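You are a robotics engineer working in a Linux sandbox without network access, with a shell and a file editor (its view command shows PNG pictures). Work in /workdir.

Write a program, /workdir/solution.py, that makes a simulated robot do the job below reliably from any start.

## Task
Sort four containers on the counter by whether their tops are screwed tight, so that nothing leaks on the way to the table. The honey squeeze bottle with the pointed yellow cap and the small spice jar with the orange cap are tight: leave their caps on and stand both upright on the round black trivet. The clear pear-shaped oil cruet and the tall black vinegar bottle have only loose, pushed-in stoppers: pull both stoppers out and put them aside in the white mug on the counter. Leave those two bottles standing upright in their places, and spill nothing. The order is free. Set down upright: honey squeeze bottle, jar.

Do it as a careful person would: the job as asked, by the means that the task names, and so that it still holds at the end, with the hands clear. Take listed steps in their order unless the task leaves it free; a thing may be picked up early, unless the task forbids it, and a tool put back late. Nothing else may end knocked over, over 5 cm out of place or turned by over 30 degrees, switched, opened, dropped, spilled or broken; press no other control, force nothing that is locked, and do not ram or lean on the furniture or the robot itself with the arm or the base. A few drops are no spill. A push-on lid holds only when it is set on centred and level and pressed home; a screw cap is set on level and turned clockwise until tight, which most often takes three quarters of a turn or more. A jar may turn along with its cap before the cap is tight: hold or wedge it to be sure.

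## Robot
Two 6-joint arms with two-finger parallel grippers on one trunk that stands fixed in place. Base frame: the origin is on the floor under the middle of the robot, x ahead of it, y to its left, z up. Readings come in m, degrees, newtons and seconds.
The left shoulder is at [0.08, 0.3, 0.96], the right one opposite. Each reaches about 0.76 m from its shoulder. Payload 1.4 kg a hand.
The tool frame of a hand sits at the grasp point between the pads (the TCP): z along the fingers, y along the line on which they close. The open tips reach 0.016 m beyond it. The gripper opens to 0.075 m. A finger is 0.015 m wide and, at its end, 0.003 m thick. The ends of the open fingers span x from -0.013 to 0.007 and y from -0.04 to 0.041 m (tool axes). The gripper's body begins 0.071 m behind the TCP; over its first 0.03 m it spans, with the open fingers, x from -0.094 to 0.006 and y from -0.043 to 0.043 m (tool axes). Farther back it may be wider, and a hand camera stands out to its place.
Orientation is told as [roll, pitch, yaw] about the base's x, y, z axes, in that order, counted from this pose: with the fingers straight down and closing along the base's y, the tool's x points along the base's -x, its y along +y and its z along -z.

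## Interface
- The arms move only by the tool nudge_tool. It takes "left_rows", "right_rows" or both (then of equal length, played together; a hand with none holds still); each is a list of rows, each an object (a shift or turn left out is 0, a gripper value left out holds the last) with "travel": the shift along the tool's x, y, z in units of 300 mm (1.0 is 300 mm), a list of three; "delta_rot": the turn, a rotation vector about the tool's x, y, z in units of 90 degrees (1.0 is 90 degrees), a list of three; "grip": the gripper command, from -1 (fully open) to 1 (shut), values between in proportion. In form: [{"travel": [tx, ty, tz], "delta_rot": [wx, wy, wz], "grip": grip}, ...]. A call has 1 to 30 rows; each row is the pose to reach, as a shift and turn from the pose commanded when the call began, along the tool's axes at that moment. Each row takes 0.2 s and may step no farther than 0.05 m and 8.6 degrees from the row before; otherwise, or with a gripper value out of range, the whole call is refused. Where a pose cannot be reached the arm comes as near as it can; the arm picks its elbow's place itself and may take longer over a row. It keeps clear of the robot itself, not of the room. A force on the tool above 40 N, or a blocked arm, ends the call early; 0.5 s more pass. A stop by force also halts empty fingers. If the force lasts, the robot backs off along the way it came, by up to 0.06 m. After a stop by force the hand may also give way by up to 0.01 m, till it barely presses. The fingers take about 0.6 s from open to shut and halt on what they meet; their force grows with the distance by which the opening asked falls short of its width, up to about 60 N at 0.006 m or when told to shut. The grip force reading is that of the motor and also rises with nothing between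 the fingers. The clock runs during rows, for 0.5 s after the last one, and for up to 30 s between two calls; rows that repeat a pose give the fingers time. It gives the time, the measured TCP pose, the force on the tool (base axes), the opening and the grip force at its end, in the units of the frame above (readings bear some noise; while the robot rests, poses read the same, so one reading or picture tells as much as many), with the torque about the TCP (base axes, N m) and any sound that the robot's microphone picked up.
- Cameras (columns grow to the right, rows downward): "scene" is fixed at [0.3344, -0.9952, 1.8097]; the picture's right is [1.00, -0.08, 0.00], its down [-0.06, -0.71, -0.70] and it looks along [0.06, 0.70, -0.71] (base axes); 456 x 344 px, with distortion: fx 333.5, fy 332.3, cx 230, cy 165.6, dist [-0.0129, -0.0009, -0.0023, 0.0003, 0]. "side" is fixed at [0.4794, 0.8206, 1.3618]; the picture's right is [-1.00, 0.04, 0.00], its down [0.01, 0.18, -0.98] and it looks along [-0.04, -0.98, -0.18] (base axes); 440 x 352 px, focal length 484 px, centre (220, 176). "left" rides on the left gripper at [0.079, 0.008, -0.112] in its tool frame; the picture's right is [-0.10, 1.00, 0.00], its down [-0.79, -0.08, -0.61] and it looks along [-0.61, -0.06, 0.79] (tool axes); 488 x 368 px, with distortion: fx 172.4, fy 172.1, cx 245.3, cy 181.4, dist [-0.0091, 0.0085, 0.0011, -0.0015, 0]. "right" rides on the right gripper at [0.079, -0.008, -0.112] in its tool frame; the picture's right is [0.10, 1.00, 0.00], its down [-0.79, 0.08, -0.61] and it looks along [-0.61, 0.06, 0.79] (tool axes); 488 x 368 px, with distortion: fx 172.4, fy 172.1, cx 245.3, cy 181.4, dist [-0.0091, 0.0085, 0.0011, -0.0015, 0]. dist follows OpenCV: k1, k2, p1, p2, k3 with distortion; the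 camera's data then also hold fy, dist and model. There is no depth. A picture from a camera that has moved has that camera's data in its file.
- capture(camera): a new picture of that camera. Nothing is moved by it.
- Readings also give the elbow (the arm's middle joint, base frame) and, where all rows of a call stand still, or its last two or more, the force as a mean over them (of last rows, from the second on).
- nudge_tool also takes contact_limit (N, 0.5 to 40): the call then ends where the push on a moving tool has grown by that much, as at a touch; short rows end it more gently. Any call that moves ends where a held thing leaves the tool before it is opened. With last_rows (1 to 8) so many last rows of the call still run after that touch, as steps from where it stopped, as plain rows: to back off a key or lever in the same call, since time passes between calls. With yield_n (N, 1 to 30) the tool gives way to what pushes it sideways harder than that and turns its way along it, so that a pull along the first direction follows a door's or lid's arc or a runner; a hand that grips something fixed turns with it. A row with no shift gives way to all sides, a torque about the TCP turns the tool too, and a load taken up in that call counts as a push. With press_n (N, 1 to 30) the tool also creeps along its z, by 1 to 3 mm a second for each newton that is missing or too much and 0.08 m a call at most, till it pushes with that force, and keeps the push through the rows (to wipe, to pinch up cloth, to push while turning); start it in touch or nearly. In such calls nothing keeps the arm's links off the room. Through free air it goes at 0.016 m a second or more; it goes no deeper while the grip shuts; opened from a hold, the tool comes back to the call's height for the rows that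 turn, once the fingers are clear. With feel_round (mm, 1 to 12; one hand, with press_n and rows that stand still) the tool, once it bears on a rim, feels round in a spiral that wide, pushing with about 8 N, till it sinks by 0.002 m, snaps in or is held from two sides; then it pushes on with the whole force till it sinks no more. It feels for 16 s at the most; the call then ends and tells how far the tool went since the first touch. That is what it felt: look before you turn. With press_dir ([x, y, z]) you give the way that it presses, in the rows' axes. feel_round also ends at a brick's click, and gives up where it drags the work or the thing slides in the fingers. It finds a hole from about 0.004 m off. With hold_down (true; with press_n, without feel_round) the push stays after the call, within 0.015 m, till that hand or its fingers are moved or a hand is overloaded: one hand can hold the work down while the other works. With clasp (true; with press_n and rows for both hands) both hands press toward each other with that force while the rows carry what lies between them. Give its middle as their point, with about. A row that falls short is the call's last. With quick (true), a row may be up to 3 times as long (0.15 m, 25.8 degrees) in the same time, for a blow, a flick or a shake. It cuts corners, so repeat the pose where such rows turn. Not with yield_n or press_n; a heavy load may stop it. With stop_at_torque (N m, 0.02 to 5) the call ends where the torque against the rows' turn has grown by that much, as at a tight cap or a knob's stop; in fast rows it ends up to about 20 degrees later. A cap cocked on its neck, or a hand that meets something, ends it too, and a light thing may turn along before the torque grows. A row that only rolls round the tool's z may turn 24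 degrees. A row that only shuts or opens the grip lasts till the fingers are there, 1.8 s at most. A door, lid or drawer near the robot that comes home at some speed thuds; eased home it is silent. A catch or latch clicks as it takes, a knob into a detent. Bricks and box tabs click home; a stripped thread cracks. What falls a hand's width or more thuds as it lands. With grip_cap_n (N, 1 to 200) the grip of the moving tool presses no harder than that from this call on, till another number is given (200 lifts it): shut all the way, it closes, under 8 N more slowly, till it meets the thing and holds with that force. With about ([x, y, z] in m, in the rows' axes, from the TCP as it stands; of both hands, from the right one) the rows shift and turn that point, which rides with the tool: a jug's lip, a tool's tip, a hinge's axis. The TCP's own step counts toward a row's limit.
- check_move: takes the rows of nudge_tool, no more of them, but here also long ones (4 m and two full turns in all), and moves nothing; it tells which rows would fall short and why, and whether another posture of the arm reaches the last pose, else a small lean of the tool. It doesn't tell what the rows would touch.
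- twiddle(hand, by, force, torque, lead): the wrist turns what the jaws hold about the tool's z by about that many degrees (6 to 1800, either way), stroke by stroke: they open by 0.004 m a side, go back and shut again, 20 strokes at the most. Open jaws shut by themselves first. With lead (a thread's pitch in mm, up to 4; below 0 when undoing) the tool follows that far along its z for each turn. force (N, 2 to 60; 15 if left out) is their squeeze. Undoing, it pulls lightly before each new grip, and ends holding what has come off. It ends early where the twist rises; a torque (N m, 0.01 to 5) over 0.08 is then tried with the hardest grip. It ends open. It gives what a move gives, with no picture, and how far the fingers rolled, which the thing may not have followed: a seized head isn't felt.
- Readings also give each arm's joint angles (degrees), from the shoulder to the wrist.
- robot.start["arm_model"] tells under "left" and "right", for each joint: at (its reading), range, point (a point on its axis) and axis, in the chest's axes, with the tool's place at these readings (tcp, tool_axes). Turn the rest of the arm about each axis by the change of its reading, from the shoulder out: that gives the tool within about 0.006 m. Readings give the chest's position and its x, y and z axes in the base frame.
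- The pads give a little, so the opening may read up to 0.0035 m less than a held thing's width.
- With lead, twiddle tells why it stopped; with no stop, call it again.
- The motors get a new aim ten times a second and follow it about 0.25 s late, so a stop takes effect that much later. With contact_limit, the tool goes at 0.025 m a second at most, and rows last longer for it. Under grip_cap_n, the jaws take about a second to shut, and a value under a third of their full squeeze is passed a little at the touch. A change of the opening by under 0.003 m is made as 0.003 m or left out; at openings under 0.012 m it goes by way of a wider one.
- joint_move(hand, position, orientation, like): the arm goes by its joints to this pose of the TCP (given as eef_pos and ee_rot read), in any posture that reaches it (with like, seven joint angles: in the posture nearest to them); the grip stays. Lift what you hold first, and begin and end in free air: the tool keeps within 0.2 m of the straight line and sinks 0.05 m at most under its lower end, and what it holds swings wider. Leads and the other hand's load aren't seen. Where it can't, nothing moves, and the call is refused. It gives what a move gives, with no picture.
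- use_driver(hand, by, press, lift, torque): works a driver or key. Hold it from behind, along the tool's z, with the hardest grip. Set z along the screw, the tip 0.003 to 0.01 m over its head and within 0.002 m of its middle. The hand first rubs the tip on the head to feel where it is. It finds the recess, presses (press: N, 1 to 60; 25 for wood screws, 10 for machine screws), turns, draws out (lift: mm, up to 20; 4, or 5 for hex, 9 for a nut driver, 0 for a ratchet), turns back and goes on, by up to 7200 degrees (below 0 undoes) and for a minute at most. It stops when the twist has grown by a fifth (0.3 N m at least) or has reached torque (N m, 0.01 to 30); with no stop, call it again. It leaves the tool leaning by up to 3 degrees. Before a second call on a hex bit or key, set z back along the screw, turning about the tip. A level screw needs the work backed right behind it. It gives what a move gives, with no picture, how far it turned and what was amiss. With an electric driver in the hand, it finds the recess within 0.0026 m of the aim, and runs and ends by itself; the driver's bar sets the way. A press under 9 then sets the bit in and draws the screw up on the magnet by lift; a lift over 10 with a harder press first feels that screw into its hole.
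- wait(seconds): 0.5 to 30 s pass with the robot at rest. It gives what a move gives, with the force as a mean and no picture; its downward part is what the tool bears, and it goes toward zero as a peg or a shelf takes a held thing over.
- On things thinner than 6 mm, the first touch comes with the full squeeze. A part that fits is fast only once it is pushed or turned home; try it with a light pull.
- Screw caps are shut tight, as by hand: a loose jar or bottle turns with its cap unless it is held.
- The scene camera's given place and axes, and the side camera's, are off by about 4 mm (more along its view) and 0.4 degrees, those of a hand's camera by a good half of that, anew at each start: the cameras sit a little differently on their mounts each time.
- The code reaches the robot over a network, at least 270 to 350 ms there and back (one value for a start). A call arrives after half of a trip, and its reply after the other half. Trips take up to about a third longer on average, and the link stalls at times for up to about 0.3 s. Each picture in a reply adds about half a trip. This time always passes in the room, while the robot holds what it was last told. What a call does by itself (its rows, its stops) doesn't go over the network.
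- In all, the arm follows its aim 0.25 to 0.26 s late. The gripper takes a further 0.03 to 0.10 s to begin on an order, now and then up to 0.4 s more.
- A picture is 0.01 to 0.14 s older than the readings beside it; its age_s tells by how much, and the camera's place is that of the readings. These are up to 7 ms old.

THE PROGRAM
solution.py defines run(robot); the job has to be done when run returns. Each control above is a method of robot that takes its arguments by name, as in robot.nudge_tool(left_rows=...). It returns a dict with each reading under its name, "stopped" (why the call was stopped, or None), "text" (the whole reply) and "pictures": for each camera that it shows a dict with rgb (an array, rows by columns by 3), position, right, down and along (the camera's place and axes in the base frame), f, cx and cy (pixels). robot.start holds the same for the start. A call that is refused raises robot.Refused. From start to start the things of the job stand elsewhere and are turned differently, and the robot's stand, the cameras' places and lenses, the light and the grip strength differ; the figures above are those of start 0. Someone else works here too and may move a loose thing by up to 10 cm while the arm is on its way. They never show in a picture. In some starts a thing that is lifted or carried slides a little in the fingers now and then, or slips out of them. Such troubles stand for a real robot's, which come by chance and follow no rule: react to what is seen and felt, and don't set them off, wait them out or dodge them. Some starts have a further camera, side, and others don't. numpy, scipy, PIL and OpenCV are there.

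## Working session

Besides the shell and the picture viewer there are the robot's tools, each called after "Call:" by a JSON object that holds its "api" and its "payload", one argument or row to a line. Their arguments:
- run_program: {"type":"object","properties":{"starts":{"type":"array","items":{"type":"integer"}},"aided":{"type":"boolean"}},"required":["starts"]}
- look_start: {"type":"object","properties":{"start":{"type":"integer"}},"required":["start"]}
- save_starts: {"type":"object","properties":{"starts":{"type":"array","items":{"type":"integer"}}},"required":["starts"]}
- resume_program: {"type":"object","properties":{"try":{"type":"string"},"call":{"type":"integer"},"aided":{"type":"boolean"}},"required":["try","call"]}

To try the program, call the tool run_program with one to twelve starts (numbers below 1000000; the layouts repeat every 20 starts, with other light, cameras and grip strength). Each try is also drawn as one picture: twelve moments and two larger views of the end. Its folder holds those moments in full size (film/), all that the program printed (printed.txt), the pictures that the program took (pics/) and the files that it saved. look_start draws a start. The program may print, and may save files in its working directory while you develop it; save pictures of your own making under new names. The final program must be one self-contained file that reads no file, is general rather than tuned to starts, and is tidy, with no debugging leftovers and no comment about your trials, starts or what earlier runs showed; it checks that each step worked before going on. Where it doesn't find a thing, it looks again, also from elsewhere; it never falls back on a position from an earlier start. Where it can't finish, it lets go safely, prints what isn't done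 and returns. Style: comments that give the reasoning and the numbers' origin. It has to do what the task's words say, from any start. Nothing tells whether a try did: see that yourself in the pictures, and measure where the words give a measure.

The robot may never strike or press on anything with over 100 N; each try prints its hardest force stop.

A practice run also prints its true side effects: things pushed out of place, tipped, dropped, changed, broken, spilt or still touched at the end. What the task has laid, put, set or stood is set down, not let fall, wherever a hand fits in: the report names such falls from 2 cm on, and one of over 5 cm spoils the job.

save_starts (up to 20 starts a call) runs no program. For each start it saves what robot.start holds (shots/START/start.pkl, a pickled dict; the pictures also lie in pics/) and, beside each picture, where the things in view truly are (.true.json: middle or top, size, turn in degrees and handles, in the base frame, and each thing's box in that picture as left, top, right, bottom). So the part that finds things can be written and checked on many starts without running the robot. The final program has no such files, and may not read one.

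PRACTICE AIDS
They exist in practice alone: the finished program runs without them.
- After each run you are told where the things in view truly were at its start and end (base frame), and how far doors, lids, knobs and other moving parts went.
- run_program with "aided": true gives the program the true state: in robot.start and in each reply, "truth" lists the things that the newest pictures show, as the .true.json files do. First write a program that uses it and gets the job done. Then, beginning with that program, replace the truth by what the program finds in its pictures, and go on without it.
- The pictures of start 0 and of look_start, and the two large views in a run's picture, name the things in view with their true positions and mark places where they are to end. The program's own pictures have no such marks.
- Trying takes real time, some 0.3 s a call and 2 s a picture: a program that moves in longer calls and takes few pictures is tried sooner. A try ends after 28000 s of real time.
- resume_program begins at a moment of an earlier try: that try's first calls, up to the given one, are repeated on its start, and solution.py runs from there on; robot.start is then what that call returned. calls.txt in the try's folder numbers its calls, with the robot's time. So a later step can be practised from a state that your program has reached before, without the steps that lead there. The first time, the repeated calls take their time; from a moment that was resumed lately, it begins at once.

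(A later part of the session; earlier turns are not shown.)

Call:
{"api": "run_program", "payload": {
  "starts": [7,8,10,11,12,13,14,15,16,17,18,19],
  "aided": true
}}

```text
start 7: the program ran to its end; ended at 24 s after 13 calls; force stops 0; side effects: none; picture: runs/014_start7/film.png
truly, at the start (base frame, m): honey bottle middle [0.587, -0.128, 0.997], turned 15.0 degrees; trivet top [0.531, -0.386, 0.948], turned 49.0 degrees; turmeric jar middle [0.665, 0.017, 0.98], turned 174.0 degrees; olive oil cruet middle [0.529, 0.259, 1.047], turned 86.0 degrees; olive oil cruet stopper middle [0.529, 0.259, 1.184], turned 86.0 degrees; white mug middle [0.474, -0.162, 0.981], turned -129.0 degrees; balsamic vinegar bottle middle [0.576, 0.086, 1.062], turned -99.0 degrees; balsamic vinegar bottle stopper middle [0.576, 0.086, 1.21], turned -99.0 degrees; trivet middle [0.531, -0.386, 0.939], turned 49.0 degrees; far right drawer middle [0.618, -0.303, 0.806], slid to 0.0 (shut 0.0, open 0.38); rear right burner knob middle [0.358, 0.624, 0.774], turned to 0.0 degrees (shut 0.0, open 180.0); right top drawer middle [0.618, 0.164, 0.806], slid to 0.0 (shut 0.0, open 0.38); honey bottle cap middle [0.587, -0.128, 1.075], turned 15.0 degrees; front right burner knob middle [0.358, 0.711, 0.774], turned to 0.0 degrees (shut 0.0, open 180.0); glass butter dish middle [0.735, -0.31, 0.936], turned -96.0 degrees; butter middle [0.735, -0.307, 0.95], turned -96.0 degrees
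truly, at the end (base frame, m): honey bottle middle [0.587, -0.128, 0.997], turned 15.0 degrees; trivet top [0.531, -0.386, 0.948], turned 49.0 degrees; turmeric jar middle [0.665, 0.017, 0.98], turned 174.0 degrees; olive oil cruet middle [0.529, 0.259, 1.047], turned 86.0 degrees; olive oil cruet stopper middle [0.529, 0.259, 1.184], turned 86.0 degrees; white mug middle [0.474, -0.162, 0.981], turned -129.0 degrees; balsamic vinegar bottle middle [0.576, 0.086, 1.062], turned -99.0 degrees; balsamic vinegar bottle stopper middle [0.576, 0.086, 1.21], turned -99.0 degrees; trivet middle [0.531, -0.386, 0.939], turned 49.0 degrees; honey bottle cap middle [0.587, -0.128, 1.075], turned 15.0 degrees
truly, parts that move: far right drawer slides from 0 (shut) to 380 (open) mm: 0 at the start, 0 to 0 on the way, 0 at the end; rear right burner knob turns from 0 (shut) to 180 (open) degrees: 0 at the start, 0 to 0 on the way, 0 at the end; right top drawer slides from 0 (shut) to 380 (open) mm: 0 at the start, 0 to 0 on the way, 0 at the end; front right burner knob turns from 0 (shut) to 180 (open) degrees: 0 at the start, 0 to 0 on the way, 0 at the end; microwave door button turns from 0 (shut) to 12 (open) degrees: -0 at the start, -0 to -0 on the way, -0 at the end
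1796, in run
    try: _run(_Proxy(robot))
         ~~~~^^^^^^^^^^^^^^^
  File "solution.py", line 1736, in run
    Job(robot).run()
    ~~~~~~~~~~~~~~^^
  File "solution.py", line 1717, in run
    self.survey()
    ~~~~~~~~~~~^^
  File "solution.py", line 1760, in g
    if after: after(self,r,*a)
              ~~~~~^^^^^^^^^^^
  File "solution.py", line 1787, in _a_survey
    def _a_survey(s,r): _note('survey',_errs(s.room,8),'edge',round(s.room.edge,3),'handle',s.things['mug'].handle,(_truth(8).get('white mug',{}).get('yaw',0)+180)%360)
                                                                                            ^^^^^^^^
AttributeError: 'Job' object has no attribute 'things'

start 8: the program ran to its end; ended at 24 s after 13 calls; force stops 0; side effects: none; picture: runs/014_start8/film.png
truly, at the start (base frame, m): honey bottle middle [0.688, -0.176, 0.997], turned 37.0 degrees; trivet top [0.572, -0.368, 0.948], turned -60.0 degrees; turmeric jar middle [0.585, -0.192, 0.98], turned 64.0 degrees; olive oil cruet middle [0.654, 0.228, 1.047], turned 166.0 degrees; olive oil cruet stopper middle [0.654, 0.228, 1.184], turned 166.0 degrees; white mug middle [0.547, 0.022, 0.981], turned 4.0 degrees; balsamic vinegar bottle middle [0.647, 0.046, 1.062], turned 98.0 degrees; balsamic vinegar bottle stopper middle [0.647, 0.046, 1.21], turned 98.0 degrees; trivet middle [0.572, -0.368, 0.939], turned -60.0 degrees; rear right burner knob middle [0.408, 0.574, 0.774], turned to 0.0 degrees (shut 0.0, open 180.0); turmeric jar cap middle [0.585, -0.192, 1.024], turned 64.0 degrees; far right drawer middle [0.668, -0.354, 0.806], slid to 0.0 (shut 0.0, open 0.38); front right burner knob middle [0.408, 0.661, 0.774], turned to 0.0 degrees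 (shut 0.0, open 180.0); right top drawer middle [0.668, 0.114, 0.806], slid to 0.0 (shut 0.0, open 0.38); honey bottle cap middle [0.688, -0.176, 1.075], turned 37.0 degrees
truly, at the end (base frame, m): honey bottle middle [0.688, -0.176, 0.997], turned 37.0 degrees; trivet top [0.572, -0.368, 0.948], turned -60.0 degrees; turmeric jar middle [0.585, -0.192, 0.98], turned 64.0 degrees; olive oil cruet middle [0.654, 0.228, 1.047], turned 166.0 degrees; olive oil cruet stopper middle [0.654, 0.228, 1.184], turned 166.0 degrees; white mug middle [0.547, 0.022, 0.981], turned 4.0 degrees; balsamic vinegar bottle middle [0.647, 0.046, 1.062], turned 98.0 degrees; balsamic vinegar bottle stopper middle [0.647, 0.046, 1.21], turned 98.0 degrees; turmeric jar cap middle [0.585, -0.192, 1.024], turned 64.0 degrees; trivet middle [0.572, -0.368, 0.939], turned -60.0 degrees; honey bottle cap middle [0.688, -0.176, 1.075], turned 37.0 degrees
truly, parts that move: rear right burner knob turns from 0 (shut) to 180 (open) degrees: 0 at the start, 0 to 0 on the way, 0 at the end; far right drawer slides from 0 (shut) to 380 (open) mm: 0 at the start, 0 to 0 on the way, 0 at the end; front right burner knob turns from 0 (shut) to 180 (open) degrees: 0 at the start, 0 to 0 on the way, 0 at the end; right top drawer slides from 0 (shut) to 380 (open) mm: 0 at the start, 0 to 0 on the way, 0 at the end
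1796, in run
    try: _run(_Proxy(robot))
         ~~~~^^^^^^^^^^^^^^^
  File "solution.py", line 1736, in run
    Job(robot).run()
    ~~~~~~~~~~~~~~^^
  File "solution.py", line 1717, in run
    self.survey()
    ~~~~~~~~~~~^^
  File "solution.py", line 1760, in g
    if after: after(self,r,*a)
              ~~~~~^^^^^^^^^^^
  File "solution.py", line 1787, in _a_survey
    def _a_survey(s,r): _note('survey',_errs(s.room,8),'edge',round(s.room.edge,3),'handle',s.things['mug'].handle,(_truth(8).get('white mug',{}).get('yaw',0)+180)%360)
                                                                                            ^^^^^^^^
AttributeError: 'Job' object has no attribute 'things'

start 10: the program ran to its end; ended at 25 s after 13 calls; force stops 0; side effects: none; picture: runs/014_start10/film.png
truly, at the start (base frame, m): honey bottle middle [0.591, -0.337, 0.997], turned 156.0 degrees; trivet top [0.506, -0.492, 0.948], turned -4.0 degrees; turmeric jar middle [0.666, -0.295, 0.98], turned -58.0 degrees; olive oil cruet middle [0.504, 0.117, 1.047], turned 5.0 degrees; olive oil cruet stopper middle [0.504, 0.117, 1.184], turned 5.0 degrees; white mug middle [0.481, -0.268, 0.981], turned -11.0 degrees; balsamic vinegar bottle middle [0.572, -0.093, 1.062], turned -110.0 degrees; balsamic vinegar bottle stopper middle [0.572, -0.093, 1.21], turned -110.0 degrees; rear right burner knob middle [0.358, 0.424, 0.774], turned to 0.0 degrees (shut 0.0, open 180.0); trivet middle [0.506, -0.492, 0.939], turned -4.0 degrees; front right burner knob middle [0.358, 0.511, 0.774], turned to 0.0 degrees (shut 0.0, open 180.0); honey bottle cap middle [0.591, -0.337, 1.075], turned 156.0 degrees; far right drawer middle [0.618, -0.503, 0.806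], slid to 0.0 (shut 0.0, open 0.38); turmeric jar cap middle [0.666, -0.295, 1.024], turned -58.0 degrees; right top drawer middle [0.618, -0.036, 0.806], slid to 0.0 (shut 0.0, open 0.38); right burner grate middle [0.7, 0.401, 0.917], turned -90.0 degrees
truly, at the end (base frame, m): honey bottle middle [0.591, -0.337, 0.997], turned 156.0 degrees; trivet top [0.506, -0.492, 0.948], turned -4.0 degrees; turmeric jar middle [0.666, -0.295, 0.98], turned -58.0 degrees; olive oil cruet middle [0.504, 0.117, 1.047], turned 5.0 degrees; olive oil cruet stopper middle [0.504, 0.117, 1.184], turned 5.0 degrees; white mug middle [0.481, -0.268, 0.981], turned -11.0 degrees; balsamic vinegar bottle middle [0.572, -0.093, 1.062], turned -110.0 degrees; balsamic vinegar bottle stopper middle [0.572, -0.093, 1.21], turned -110.0 degrees; honey bottle cap middle [0.591, -0.337, 1.075], turned 156.0 degrees; trivet middle [0.506, -0.492, 0.939], turned -4.0 degrees; turmeric jar cap middle [0.666, -0.295, 1.024], turned -58.0 degrees; microwave door button middle [0.667, -0.291, 1.389], turned to -0.0 degrees (shut 0.0, open 12.0)
truly, parts that move: rear right burner knob turns from 0 (shut) to 180 (open) degrees: 0 at the start, 0 to 0 on the way, 0 at the end; front right burner knob turns from 0 (shut) to 180 (open) degrees: 0 at the start, 0 to 0 on the way, 0 at the end; far right drawer slides from 0 (shut) to 380 (open) mm: 0 at the start, 0 to 0 on the way, 0 at the end; right top drawer slides from 0 (shut) to 380 (open) mm: 0 at the start, 0 to 0 on the way, 0 at the end; microwave door button turns from 0 (shut) to 12 (open) degrees: -0 at the start, -0 to -0 on the way, -0 at the end
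1796, in run
    try: _run(_Proxy(robot))
         ~~~~^^^^^^^^^^^^^^^
  File "solution.py", line 1736, in run
    Job(robot).run()
    ~~~~~~~~~~~~~~^^
  File "solution.py", line 1717, in run
    self.survey()
    ~~~~~~~~~~~^^
  File "solution.py", line 1760, in g
    if after: after(self,r,*a)
              ~~~~~^^^^^^^^^^^
  File "solution.py", line 1787, in _a_survey
    def _a_survey(s,r): _note('survey',_errs(s.room,8),'edge',round(s.room.edge,3),'handle',s.things['mug'].handle,(_truth(8).get('white mug',{}).get('yaw',0)+180)%360)
                                                                                            ^^^^^^^^
AttributeError: 'Job' object has no attribute 'things'

start 11: the program ran to its end; ended at 26 s after 13 calls; force stops 0; side effects: none; picture: runs/014_start11/film.png
truly, at the start (base frame, m): honey bottle middle [0.762, -0.136, 0.997], turned 15.0 degrees; trivet top [0.651, -0.329, 0.948], turned -77.0 degrees; turmeric jar middle [0.749, -0.043, 0.98], turned -154.0 degrees; olive oil cruet middle [0.623, 0.355, 1.047], turned -41.0 degrees; olive oil cruet stopper middle [0.623, 0.355, 1.184], turned -41.0 degrees; white mug middle [0.567, -0.105, 0.981], turned -139.0 degrees; balsamic vinegar bottle middle [0.666, 0.063, 1.062], turned -74.0 degrees; balsamic vinegar bottle stopper middle [0.666, 0.063, 1.21], turned -74.0 degrees; trivet middle [0.651, -0.329, 0.939], turned -77.0 degrees; far right drawer middle [0.718, -0.303, 0.806], slid to 0.0 (shut 0.0, open 0.38); rear right burner knob middle [0.458, 0.624, 0.774], turned to 0.0 degrees (shut 0.0, open 180.0); right top drawer middle [0.718, 0.164, 0.806], slid to 0.0 (shut 0.0, open 0.38); glass butter dish middle [0.835, -0.31, 0.936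], turned -96.0 degrees; honey bottle cap middle [0.762, -0.136, 1.075], turned 15.0 degrees; butter middle [0.835, -0.307, 0.95], turned -96.0 degrees; butter dish cover middle [0.835, -0.31, 0.961], turned -96.0 degrees
truly, at the end (base frame, m): honey bottle middle [0.762, -0.136, 0.997], turned 15.0 degrees; trivet top [0.651, -0.329, 0.948], turned -77.0 degrees; turmeric jar middle [0.749, -0.043, 0.98], turned -154.0 degrees; olive oil cruet middle [0.623, 0.355, 1.047], turned -41.0 degrees; olive oil cruet stopper middle [0.623, 0.355, 1.184], turned -41.0 degrees; white mug middle [0.567, -0.105, 0.981], turned -139.0 degrees; balsamic vinegar bottle middle [0.666, 0.063, 1.062], turned -74.0 degrees; balsamic vinegar bottle stopper middle [0.666, 0.063, 1.21], turned -74.0 degrees; trivet middle [0.651, -0.329, 0.939], turned -77.0 degrees
truly, parts that move: far right drawer slides from 0 (shut) to 380 (open) mm: 0 at the start, 0 to 0 on the way, 0 at the end; rear right burner knob turns from 0 (shut) to 180 (open) degrees: 0 at the start, 0 to 0 on the way, 0 at the end; right top drawer slides from 0 (shut) to 380 (open) mm: 0 at the start, 0 to 0 on the way, 0 at the end
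1796, in run
    try: _run(_Proxy(robot))
         ~~~~^^^^^^^^^^^^^^^
  File "solution.py", line 1736, in run
    Job(robot).run()
    ~~~~~~~~~~~~~~^^
  File "solution.py", line 1717, in run
    self.survey()
    ~~~~~~~~~~~^^
  File "solution.py", line 1760, in g
    if after: after(self,r,*a)
              ~~~~~^^^^^^^^^^^
  File "solution.py", line 1787, in _a_survey
    def _a_survey(s,r): _note('survey',_errs(s.room,8),'edge',round(s.room.edge,3),'handle',s.things['mug'].handle,(_truth(8).get('white mug',{}).get('yaw',0)+180)%360)
                                                                                            ^^^^^^^^
AttributeError: 'Job' object has no attribute 'things'

start 12: the program ran to its end; ended at 25 s after 13 calls; force stops 0; side effects: none; picture: runs/014_start12/film.png
truly, at the start (base frame, m): honey bottle middle [0.609, -0.261, 0.997], turned 113.0 degrees; trivet top [0.525, -0.464, 0.948], turned 84.0 degrees; turmeric jar middle [0.594, -0.185, 0.98], turned 20.0 degrees; olive oil cruet middle [0.625, 0.249, 1.047], turned 142.0 degrees; olive oil cruet stopper middle [0.625, 0.249, 1.184], turned 142.0 degrees; white mug middle [0.488, -0.219, 0.981], turned 59.0 degrees; balsamic vinegar bottle middle [0.573, 0.056, 1.062], turned -99.0 degrees; balsamic vinegar bottle stopper middle [0.573, 0.056, 1.21], turned -99.0 degrees; trivet middle [0.525, -0.464, 0.939], turned 84.0 degrees; rear right burner knob middle [0.358, 0.524, 0.774], turned to 0.0 degrees (shut 0.0, open 180.0); far right drawer middle [0.618, -0.403, 0.806], slid to 0.0 (shut 0.0, open 0.38); turmeric jar cap middle [0.594, -0.185, 1.024], turned 20.0 degrees; honey bottle cap middle [0.609, -0.261, 1.075], turned 113.0 degrees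; right top drawer middle [0.618, 0.064, 0.806], slid to 0.0 (shut 0.0, open 0.38); glass butter dish middle [0.735, -0.41, 0.936], turned -96.0 degrees; butter middle [0.735, -0.407, 0.95], turned -96.0 degrees
truly, at the end (base frame, m): honey bottle middle [0.609, -0.261, 0.997], turned 113.0 degrees; trivet top [0.525, -0.464, 0.948], turned 84.0 degrees; turmeric jar middle [0.594, -0.185, 0.98], turned 20.0 degrees; olive oil cruet middle [0.625, 0.249, 1.047], turned 142.0 degrees; olive oil cruet stopper middle [0.625, 0.249, 1.184], turned 142.0 degrees; white mug middle [0.488, -0.219, 0.981], turned 59.0 degrees; balsamic vinegar bottle middle [0.573, 0.056, 1.062], turned -99.0 degrees; balsamic vinegar bottle stopper middle [0.573, 0.056, 1.21], turned -99.0 degrees; honey bottle cap middle [0.609, -0.261, 1.075], turned 113.0 degrees; turmeric jar cap middle [0.594, -0.185, 1.024], turned 20.0 degrees; trivet middle [0.525, -0.464, 0.939], turned 84.0 degrees; microwave door button middle [0.667, -0.191, 1.389], turned to -0.0 degrees (shut 0.0, open 12.0)
truly, parts that move: rear right burner knob turns from 0 (shut) to 180 (open) degrees: 0 at the start, 0 to 0 on the way, 0 at the end; far right drawer slides from 0 (shut) to 380 (open) mm: 0 at the start, 0 to 0 on the way, 0 at the end; right top drawer slides from 0 (shut) to 380 (open) mm: 0 at the start, 0 to 0 on the way, 0 at the end; microwave door button turns from 0 (shut) to 12 (open) degrees: -0 at the start, -0 to -0 on the way, -0 at the end
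1796, in run
    try: _run(_Proxy(robot))
         ~~~~^^^^^^^^^^^^^^^
  File "solution.py", line 1736, in run
    Job(robot).run()
    ~~~~~~~~~~~~~~^^
  File "solution.py", line 1717, in run
    self.survey()
    ~~~~~~~~~~~^^
  File "solution.py", line 1760, in g
    if after: after(self,r,*a)
              ~~~~~^^^^^^^^^^^
  File "solution.py", line 1787, in _a_survey
    def _a_survey(s,r): _note('survey',_errs(s.room,8),'edge',round(s.room.edge,3),'handle',s.things['mug'].handle,(_truth(8).get('white mug',{}).get('yaw',0)+180)%360)
                                                                                            ^^^^^^^^
AttributeError: 'Job' object has no attribute 'things'

start 13: the program ran to its end; ended at 26 s after 13 calls; force stops 0; side effects: none; picture: runs/014_start13/film.png
truly, at the start (base frame, m): honey bottle middle [0.613, 0.087, 0.997], turned -9.0 degrees; trivet top [0.566, -0.245, 0.948], turned 23.0 degrees; turmeric jar middle [0.649, 0.22, 0.98], turned 69.0 degrees; olive oil cruet middle [0.5, 0.369, 1.047], turned -89.0 degrees; olive oil cruet stopper middle [0.5, 0.369, 1.184], turned -89.0 degrees; white mug middle [0.504, 0.225, 0.981], turned -25.0 degrees; balsamic vinegar bottle middle [0.667, 0.298, 1.062], turned -179.0 degrees; balsamic vinegar bottle stopper middle [0.667, 0.298, 1.21], turned -179.0 degrees; trivet middle [0.566, -0.245, 0.939], turned 23.0 degrees; right top drawer middle [0.668, 0.314, 0.806], slid to 0.0 (shut 0.0, open 0.38); turmeric jar cap middle [0.649, 0.22, 1.024], turned 69.0 degrees; far right drawer middle [0.668, -0.153, 0.806], slid to 0.0 (shut 0.0, open 0.38); honey bottle cap middle [0.613, 0.087, 1.075], turned -9.0 degrees
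truly, at the end (base frame, m): honey bottle middle [0.613, 0.087, 0.997], turned -9.0 degrees; trivet top [0.566, -0.245, 0.948], turned 23.0 degrees; turmeric jar middle [0.649, 0.22, 0.98], turned 69.0 degrees; olive oil cruet middle [0.5, 0.369, 1.047], turned -89.0 degrees; olive oil cruet stopper middle [0.5, 0.369, 1.184], turned -89.0 degrees; white mug middle [0.504, 0.225, 0.981], turned -25.0 degrees; balsamic vinegar bottle middle [0.667, 0.298, 1.062], turned -179.0 degrees; balsamic vinegar bottle stopper middle [0.667, 0.298, 1.21], turned -179.0 degrees; trivet middle [0.566, -0.245, 0.939], turned 23.0 degrees; turmeric jar cap middle [0.649, 0.22, 1.024], turned 69.0 degrees; honey bottle cap middle [0.613, 0.087, 1.075], turned -9.0 degrees
truly, parts that move: right top drawer slides from 0 (shut) to 380 (open) mm: 0 at the start, 0 to 0 on the way, 0 at the end; far right drawer slides from 0 (shut) to 380 (open) mm: 0 at the start, 0 to 0 on the way, 0 at the end
1796, in run
    try: _run(_Proxy(robot))
         ~~~~^^^^^^^^^^^^^^^
  File "solution.py", line 1736, in run
    Job(robot).run()
    ~~~~~~~~~~~~~~^^
  File "solution.py", line 1717, in run
    self.survey()
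    ~~~~~~~~~~~^^
  File "solution.py", line 1760, in g
    if after: after(self,r,*a)
              ~~~~~^^^^^^^^^^^
  File "solution.py", line 1787, in _a_survey
    def _a_survey(s,r): _note('survey',_errs(s.room,8),'edge',round(s.room.edge,3),'handle',s.things['mug'].handle,(_truth(8).get('white mug',{}).get('yaw',0)+180)%360)
                                                                                            ^^^^^^^^
AttributeError: 'Job' object has no attribute 'things'

start 14: the program ran to its end; ended at 25 s after 13 calls; force stops 0; side effects: none; picture: runs/014_start14/film.png
truly, at the start (base frame, m): honey bottle middle [0.623, -0.296, 0.997], turned -25.0 degrees; trivet top [0.483, -0.284, 0.948], turned -3.0 degrees; turmeric jar middle [0.628, 0.003, 0.98], turned 158.0 degrees; olive oil cruet middle [0.581, 0.357, 1.047], turned -54.0 degrees; olive oil cruet stopper middle [0.581, 0.357, 1.184], turned -54.0 degrees; white mug middle [0.477, -0.008, 0.981], turned 41.0 degrees; balsamic vinegar bottle middle [0.539, 0.114, 1.062], turned -62.0 degrees; balsamic vinegar bottle stopper middle [0.539, 0.114, 1.21], turned -62.0 degrees; trivet middle [0.483, -0.284, 0.939], turned -3.0 degrees; far right drawer middle [0.618, -0.303, 0.806], slid to 0.0 (shut 0.0, open 0.38); rear right burner knob middle [0.358, 0.624, 0.774], turned to 0.0 degrees (shut 0.0, open 180.0); right top drawer middle [0.618, 0.164, 0.806], slid to 0.0 (shut 0.0, open 0.38); honey bottle cap middle [0.623, -0.296, 1.075], turned -25.0 degrees; turmeric jar cap middle [0.628, 0.003, 1.024], turned 158.0 degrees; glass butter dish middle [0.735, -0.31, 0.936], turned -96.0 degrees; butter middle [0.735, -0.307, 0.95], turned -96.0 degrees
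truly, at the end (base frame, m): honey bottle middle [0.623, -0.296, 0.997], turned -25.0 degrees; trivet top [0.483, -0.284, 0.948], turned -3.0 degrees; turmeric jar middle [0.628, 0.003, 0.98], turned 158.0 degrees; olive oil cruet middle [0.581, 0.357, 1.047], turned -54.0 degrees; olive oil cruet stopper middle [0.581, 0.357, 1.184], turned -54.0 degrees; white mug middle [0.477, -0.008, 0.981], turned 41.0 degrees; balsamic vinegar bottle middle [0.539, 0.114, 1.062], turned -62.0 degrees; balsamic vinegar bottle stopper middle [0.539, 0.114, 1.21], turned -62.0 degrees; trivet middle [0.483, -0.284, 0.939], turned -3.0 degrees; honey bottle cap middle [0.623, -0.296, 1.075], turned -25.0 degrees
truly, parts that move: far right drawer slides from 0 (shut) to 380 (open) mm: 0 at the start, 0 to 0 on the way, 0 at the end; rear right burner knob turns from 0 (shut) to 180 (open) degrees: 0 at the start, 0 to 0 on the way, 0 at the end; right top drawer slides from 0 (shut) to 380 (open) mm: 0 at the start, 0 to 0 on the way, 0 at the end; microwave door button turns from 0 (shut) to 12 (open) degrees: -0 at the start, -0 to -0 on the way, -0 at the end
1796, in run
    try: _run(_Proxy(robot))
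         ~~~~^^^^^^^^^^^^^^^
  File "solution.py", line 1736, in run
    Job(robot).run()
    ~~~~~~~~~~~~~~^^
  File "solution.py", line 1717, in run
    self.survey()
    ~~~~~~~~~~~^^
  File "solution.py", line 1760, in g
    if after: after(self,r,*a)
              ~~~~~^^^^^^^^^^^
  File "solution.py", line 1787, in _a_survey
    def _a_survey(s,r): _note('survey',_errs(s.room,8),'edge',round(s.room.edge,3),'handle',s.things['mug'].handle,(_truth(8).get('white mug',{}).get('yaw',0)+180)%360)
                                                                                            ^^^^^^^^
AttributeError: 'Job' object has no attribute 'things'

start 15: the program ran to its end; ended at 25 s after 13 calls; force stops 0; side effects: none; picture: runs/014_start15/film.png
truly, at the start (base frame, m): honey bottle middle [0.602, -0.14, 0.997], turned 31.0 degrees; trivet top [0.586, -0.403, 0.948], turned -74.0 degrees; turmeric jar middle [0.69, -0.12, 0.98], turned -164.0 degrees; olive oil cruet middle [0.62, 0.138, 1.047], turned 110.0 degrees; olive oil cruet stopper middle [0.62, 0.138, 1.184], turned 110.0 degrees; white mug middle [0.51, -0.015, 0.981], turned 134.0 degrees; balsamic vinegar bottle middle [0.641, 0.023, 1.062], turned 84.0 degrees; balsamic vinegar bottle stopper middle [0.641, 0.023, 1.21], turned 84.0 degrees; trivet middle [0.586, -0.403, 0.939], turned -74.0 degrees; rear right burner knob middle [0.408, 0.574, 0.774], turned to 0.0 degrees (shut 0.0, open 180.0); far right drawer middle [0.668, -0.354, 0.806], slid to 0.0 (shut 0.0, open 0.38); honey bottle cap middle [0.602, -0.14, 1.075], turned 31.0 degrees; front right burner knob middle [0.408, 0.661, 0.774], turned to 0.0 degrees (shut 0.0, open 180.0); right top drawer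 middle [0.668, 0.114, 0.806], slid to 0.0 (shut 0.0, open 0.38); turmeric jar cap middle [0.69, -0.12, 1.024], turned -164.0 degrees
truly, at the end (base frame, m): honey bottle middle [0.602, -0.14, 0.997], turned 31.0 degrees; trivet top [0.586, -0.403, 0.948], turned -74.0 degrees; turmeric jar middle [0.69, -0.12, 0.98], turned -164.0 degrees; olive oil cruet middle [0.62, 0.138, 1.047], turned 110.0 degrees; olive oil cruet stopper middle [0.62, 0.138, 1.184], turned 110.0 degrees; white mug middle [0.51, -0.015, 0.981], turned 134.0 degrees; balsamic vinegar bottle middle [0.641, 0.023, 1.062], turned 84.0 degrees; balsamic vinegar bottle stopper middle [0.641, 0.023, 1.21], turned 84.0 degrees; honey bottle cap middle [0.602, -0.14, 1.075], turned 31.0 degrees; trivet middle [0.586, -0.403, 0.939], turned -74.0 degrees
truly, parts that move: rear right burner knob turns from 0 (shut) to 180 (open) degrees: 0 at the start, 0 to 0 on the way, 0 at the end; far right drawer slides from 0 (shut) to 380 (open) mm: 0 at the start, 0 to 0 on the way, 0 at the end; front right burner knob turns from 0 (shut) to 180 (open) degrees: 0 at the start, 0 to 0 on the way, 0 at the end; right top drawer slides from 0 (shut) to 380 (open) mm: 0 at the start, 0 to 0 on the way, 0 at the end
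1796, in run
    try: _run(_Proxy(robot))
         ~~~~^^^^^^^^^^^^^^^
  File "solution.py", line 1736, in run
    Job(robot).run()
    ~~~~~~~~~~~~~~^^
  File "solution.py", line 1717, in run
    self.survey()
    ~~~~~~~~~~~^^
  File "solution.py", line 1760, in g
    if after: after(self,r,*a)
              ~~~~~^^^^^^^^^^^
  File "solution.py", line 1787, in _a_survey
    def _a_survey(s,r): _note('survey',_errs(s.room,8),'edge',round(s.room.edge,3),'handle',s.things['mug'].handle,(_truth(8).get('white mug',{}).get('yaw',0)+180)%360)
                                                                                            ^^^^^^^^
AttributeError: 'Job' object has no attribute 'things'

start 16: the program ran to its end; ended at 25 s after 13 calls; force stops 0; side effects: none; picture: runs/014_start16/film.png
truly, at the start (base frame, m): honey bottle middle [0.646, -0.168, 0.997], turned -74.0 degrees; trivet top [0.561, -0.4, 0.948], turned -164.0 degrees; turmeric jar middle [0.598, -0.057, 0.98], turned -179.0 degrees; olive oil cruet middle [0.591, 0.313, 1.047], turned 61.0 degrees; olive oil cruet stopper middle [0.591, 0.313, 1.184], turned 61.0 degrees; white mug middle [0.53, -0.168, 0.981], turned -64.0 degrees; balsamic vinegar bottle middle [0.522, 0.072, 1.062], turned 54.0 degrees; balsamic vinegar bottle stopper middle [0.522, 0.072, 1.21], turned 54.0 degrees; trivet middle [0.561, -0.4, 0.939], turned -164.0 degrees; rear right burner knob middle [0.408, 0.574, 0.774], turned to 0.0 degrees (shut 0.0, open 180.0); far right drawer middle [0.668, -0.354, 0.806], slid to 0.0 (shut 0.0, open 0.38); front right burner knob middle [0.408, 0.661, 0.774], turned to 0.0 degrees (shut 0.0, open 180.0); turmeric jar cap middle [0.598, -0.057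, 1.024], turned -179.0 degrees; honey bottle cap middle [0.646, -0.168, 1.075], turned -74.0 degrees; right top drawer middle [0.668, 0.114, 0.806], slid to 0.0 (shut 0.0, open 0.38)
truly, at the end (base frame, m): honey bottle middle [0.646, -0.168, 0.997], turned -74.0 degrees; trivet top [0.561, -0.4, 0.948], turned -164.0 degrees; turmeric jar middle [0.598, -0.057, 0.98], turned -179.0 degrees; olive oil cruet middle [0.591, 0.313, 1.047], turned 61.0 degrees; olive oil cruet stopper middle [0.591, 0.313, 1.184], turned 61.0 degrees; white mug middle [0.53, -0.168, 0.981], turned -64.0 degrees; balsamic vinegar bottle middle [0.522, 0.072, 1.062], turned 54.0 degrees; balsamic vinegar bottle stopper middle [0.522, 0.072, 1.21], turned 54.0 degrees; trivet middle [0.561, -0.4, 0.939], turned -164.0 degrees; honey bottle cap middle [0.646, -0.168, 1.075], turned -74.0 degrees; turmeric jar cap middle [0.598, -0.057, 1.024], turned -179.0 degrees
truly, parts that move: rear right burner knob turns from 0 (shut) to 180 (open) degrees: 0 at the start, 0 to 0 on the way, 0 at the end; far right drawer slides from 0 (shut) to 380 (open) mm: 0 at the start, 0 to 0 on the way, 0 at the end; front right burner knob turns from 0 (shut) to 180 (open) degrees: 0 at the start, 0 to 0 on the way, 0 at the end; right top drawer slides from 0 (shut) to 380 (open) mm: 0 at the start, 0 to 0 on the way, 0 at the end
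1796, in run
    try: _run(_Proxy(robot))
         ~~~~^^^^^^^^^^^^^^^
  File "solution.py", line 1736, in run
    Job(robot).run()
    ~~~~~~~~~~~~~~^^
  File "solution.py", line 1717, in run
    self.survey()
    ~~~~~~~~~~~^^
  File "solution.py", line 1760, in g
    if after: after(self,r,*a)
              ~~~~~^^^^^^^^^^^
  File "solution.py", line 1787, in _a_survey
    def _a_survey(s,r): _note('survey',_errs(s.room,8),'edge',round(s.room.edge,3),'handle',s.things['mug'].handle,(_truth(8).get('white mug',{}).get('yaw',0)+180)%360)
                                                                                            ^^^^^^^^
AttributeError: 'Job' object has no attribute 'things'

start 17: the program ran to its end; ended at 25 s after 13 calls; force stops 0; side effects: none; picture: runs/014_start17/film.png
truly, at the start (base frame, m): honey bottle middle [0.738, -0.075, 0.997], turned -155.0 degrees; trivet top [0.664, -0.3, 0.948], turned 96.0 degrees; turmeric jar middle [0.757, 0.02, 0.98], turned 70.0 degrees; olive oil cruet middle [0.636, 0.28, 1.047], turned 145.0 degrees; olive oil cruet stopper middle [0.636, 0.28, 1.184], turned 145.0 degrees; white mug middle [0.605, -0.119, 0.981], turned -19.0 degrees; balsamic vinegar bottle middle [0.583, 0.16, 1.062], turned 121.0 degrees; balsamic vinegar bottle stopper middle [0.583, 0.16, 1.21], turned 121.0 degrees; trivet middle [0.664, -0.3, 0.939], turned 96.0 degrees; far right drawer middle [0.718, -0.303, 0.806], slid to 0.0 (shut 0.0, open 0.38); rear right burner knob middle [0.458, 0.624, 0.774], turned to 0.0 degrees (shut 0.0, open 180.0); right top drawer middle [0.718, 0.164, 0.806], slid to 0.0 (shut 0.0, open 0.38); glass butter dish middle [0.835, -0.31, 0.936], turned -96.0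 degrees; butter middle [0.835, -0.307, 0.95], turned -96.0 degrees; butter dish cover middle [0.835, -0.31, 0.961], turned -96.0 degrees
truly, at the end (base frame, m): honey bottle middle [0.738, -0.075, 0.997], turned -155.0 degrees; trivet top [0.664, -0.3, 0.948], turned 96.0 degrees; turmeric jar middle [0.757, 0.02, 0.98], turned 70.0 degrees; olive oil cruet middle [0.636, 0.28, 1.047], turned 145.0 degrees; olive oil cruet stopper middle [0.636, 0.28, 1.184], turned 145.0 degrees; white mug middle [0.605, -0.119, 0.981], turned -19.0 degrees; balsamic vinegar bottle middle [0.583, 0.16, 1.062], turned 121.0 degrees; balsamic vinegar bottle stopper middle [0.583, 0.16, 1.21], turned 121.0 degrees; trivet middle [0.664, -0.3, 0.939], turned 96.0 degrees
truly, parts that move: far right drawer slides from 0 (shut) to 380 (open) mm: 0 at the start, 0 to 0 on the way, 0 at the end; rear right burner knob turns from 0 (shut) to 180 (open) degrees: 0 at the start, 0 to 0 on the way, 0 at the end; right top drawer slides from 0 (shut) to 380 (open) mm: 0 at the start, 0 to 0 on the way, 0 at the end
1796, in run
    try: _run(_Proxy(robot))
         ~~~~^^^^^^^^^^^^^^^
  File "solution.py", line 1736, in run
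    Job(robot).run()
    ~~~~~~~~~~~~~~^^
  File "solution.py", line 1717, in run
    self.survey()
    ~~~~~~~~~~~^^
  File "solution.py", line 1760, in g
    if after: after(self,r,*a)
              ~~~~~^^^^^^^^^^^
  File "solution.py", line 1787, in _a_survey
    def _a_survey(s,r): _note('survey',_errs(s.room,8),'edge',round(s.room.edge,3),'handle',s.things['mug'].handle,(_truth(8).get('white mug',{}).get('yaw',0)+180)%360)
                                                                                            ^^^^^^^^
AttributeError: 'Job' object has no attribute 'things'

start 18: the program ran to its end; ended at 24 s after 13 calls; force stops 0; side effects: none; picture: runs/014_start18/film.png
truly, at the start (base frame, m): honey bottle middle [0.649, 0.009, 0.997], turned 18.0 degrees; trivet top [0.561, -0.291, 0.948], turned 95.0 degrees; turmeric jar middle [0.616, 0.131, 0.98], turned 118.0 degrees; olive oil cruet middle [0.575, 0.374, 1.047], turned 33.0 degrees; olive oil cruet stopper middle [0.575, 0.374, 1.184], turned 33.0 degrees; white mug middle [0.504, 0.054, 0.981], turned 42.0 degrees; balsamic vinegar bottle middle [0.586, 0.205, 1.062], turned -108.0 degrees; balsamic vinegar bottle stopper middle [0.586, 0.205, 1.21], turned -108.0 degrees; trivet middle [0.561, -0.291, 0.939], turned 95.0 degrees; right top drawer middle [0.668, 0.314, 0.806], slid to 0.0 (shut 0.0, open 0.38); turmeric jar cap middle [0.616, 0.131, 1.024], turned 118.0 degrees; far right drawer middle [0.668, -0.153, 0.806], slid to 0.0 (shut 0.0, open 0.38)
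truly, at the end (base frame, m): honey bottle middle [0.649, 0.009, 0.997], turned 18.0 degrees; trivet top [0.561, -0.291, 0.948], turned 95.0 degrees; turmeric jar middle [0.616, 0.131, 0.98], turned 118.0 degrees; olive oil cruet middle [0.575, 0.374, 1.047], turned 33.0 degrees; olive oil cruet stopper middle [0.575, 0.374, 1.184], turned 33.0 degrees; white mug middle [0.504, 0.054, 0.981], turned 42.0 degrees; balsamic vinegar bottle middle [0.586, 0.205, 1.062], turned -108.0 degrees; balsamic vinegar bottle stopper middle [0.586, 0.205, 1.21], turned -108.0 degrees; trivet middle [0.561, -0.291, 0.939], turned 95.0 degrees; turmeric jar cap middle [0.616, 0.131, 1.024], turned 118.0 degrees
truly, parts that move: right top drawer slides from 0 (shut) to 380 (open) mm: 0 at the start, 0 to 0 on the way, 0 at the end; far right drawer slides from 0 (shut) to 380 (open) mm: 0 at the start, 0 to 0 on the way, 0 at the end
1796, in run
    try: _run(_Proxy(robot))
         ~~~~^^^^^^^^^^^^^^^
  File "solution.py", line 1736, in run
    Job(robot).run()
    ~~~~~~~~~~~~~~^^
  File "solution.py", line 1717, in run
    self.survey()
    ~~~~~~~~~~~^^
  File "solution.py", line 1760, in g
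    if after: after(self,r,*a)
              ~~~~~^^^^^^^^^^^
  File "solution.py", line 1787, in _a_survey
    def _a_survey(s,r): _note('survey',_errs(s.room,8),'edge',round(s.room.edge,3),'handle',s.things['mug'].handle,(_truth(8).get('white mug',{}).get('yaw',0)+180)%360)
                                                                                            ^^^^^^^^
AttributeError: 'Job' object has no attribute 'things'

start 19: the program ran to its end; ended at 24 s after 13 calls; force stops 0; side effects: none; picture: runs/014_start19/film.png
truly, at the start (base frame, m): honey bottle middle [0.65, -0.271, 0.997], turned 164.0 degrees; trivet top [0.557, -0.515, 0.948], turned -89.0 degrees; turmeric jar middle [0.575, -0.177, 0.98], turned -133.0 degrees; olive oil cruet middle [0.625, 0.2, 1.047], turned -136.0 degrees; olive oil cruet stopper middle [0.625, 0.2, 1.184], turned -136.0 degrees; white mug middle [0.453, -0.144, 0.981], turned 91.0 degrees; balsamic vinegar bottle middle [0.603, -0.025, 1.062], turned -44.0 degrees; balsamic vinegar bottle stopper middle [0.603, -0.025, 1.21], turned -44.0 degrees; rear right burner knob middle [0.358, 0.474, 0.774], turned to 0.0 degrees (shut 0.0, open 180.0); turmeric jar cap middle [0.575, -0.177, 1.024], turned -133.0 degrees; front right burner knob middle [0.358, 0.561, 0.774], turned to 0.0 degrees (shut 0.0, open 180.0); trivet middle [0.557, -0.515, 0.939], turned -89.0 degrees; far right drawer middle [0.618, -0.453, 0.806], slid to 0.0 (shut 0.0, open 0.38); honey bottle cap middle [0.65, -0.271, 1.075], turned 164.0 degrees; right top drawer middle [0.618, 0.014, 0.806], slid to 0.0 (shut 0.0, open 0.38)
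truly, at the end (base frame, m): honey bottle middle [0.65, -0.271, 0.997], turned 164.0 degrees; trivet top [0.557, -0.515, 0.948], turned -89.0 degrees; turmeric jar middle [0.575, -0.177, 0.98], turned -133.0 degrees; olive oil cruet middle [0.625, 0.2, 1.047], turned -136.0 degrees; olive oil cruet stopper middle [0.625, 0.2, 1.184], turned -136.0 degrees; white mug middle [0.453, -0.144, 0.981], turned 91.0 degrees; balsamic vinegar bottle middle [0.603, -0.025, 1.062], turned -44.0 degrees; balsamic vinegar bottle stopper middle [0.603, -0.025, 1.21], turned -44.0 degrees; turmeric jar cap middle [0.575, -0.177, 1.024], turned -133.0 degrees; honey bottle cap middle [0.65, -0.271, 1.075], turned 164.0 degrees; trivet middle [0.557, -0.515, 0.939], turned -89.0 degrees; microwave door button middle [0.667, -0.241, 1.389], turned to -0.0 degrees (shut 0.0, open 12.0)
truly, parts that move: rear right burner knob turns from 0 (shut) to 180 (open) degrees: 0 at the start, 0 to 0 on the way, 0 at the end; front right burner knob turns from 0 (shut) to 180 (open) degrees: 0 at the start, 0 to 0 on the way, 0 at the end; far right drawer slides from 0 (shut) to 380 (open) mm: 0 at the start, 0 to 0 on the way, 0 at the end; right top drawer slides from 0 (shut) to 380 (open) mm: 0 at the start, 0 to 0 on the way, 0 at the end; microwave door button turns from 0 (shut) to 12 (open) degrees: -0 at the start, -0 to -0 on the way, -0 at the end
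1796, in run
    try: _run(_Proxy(robot))
         ~~~~^^^^^^^^^^^^^^^
  File "solution.py", line 1736, in run
    Job(robot).run()
    ~~~~~~~~~~~~~~^^
  File "solution.py", line 1717, in run
    self.survey()
    ~~~~~~~~~~~^^
  File "solution.py", line 1760, in g
    if after: after(self,r,*a)
              ~~~~~^^^^^^^^^^^
  File "solution.py", line 1787, in _a_survey
    def _a_survey(s,r): _note('survey',_errs(s.room,8),'edge',round(s.room.edge,3),'handle',s.things['mug'].handle,(_truth(8).get('white mug',{}).get('yaw',0)+180)%360)
                                                                                            ^^^^^^^^
AttributeError: 'Job' object has no attribute 'things'
```

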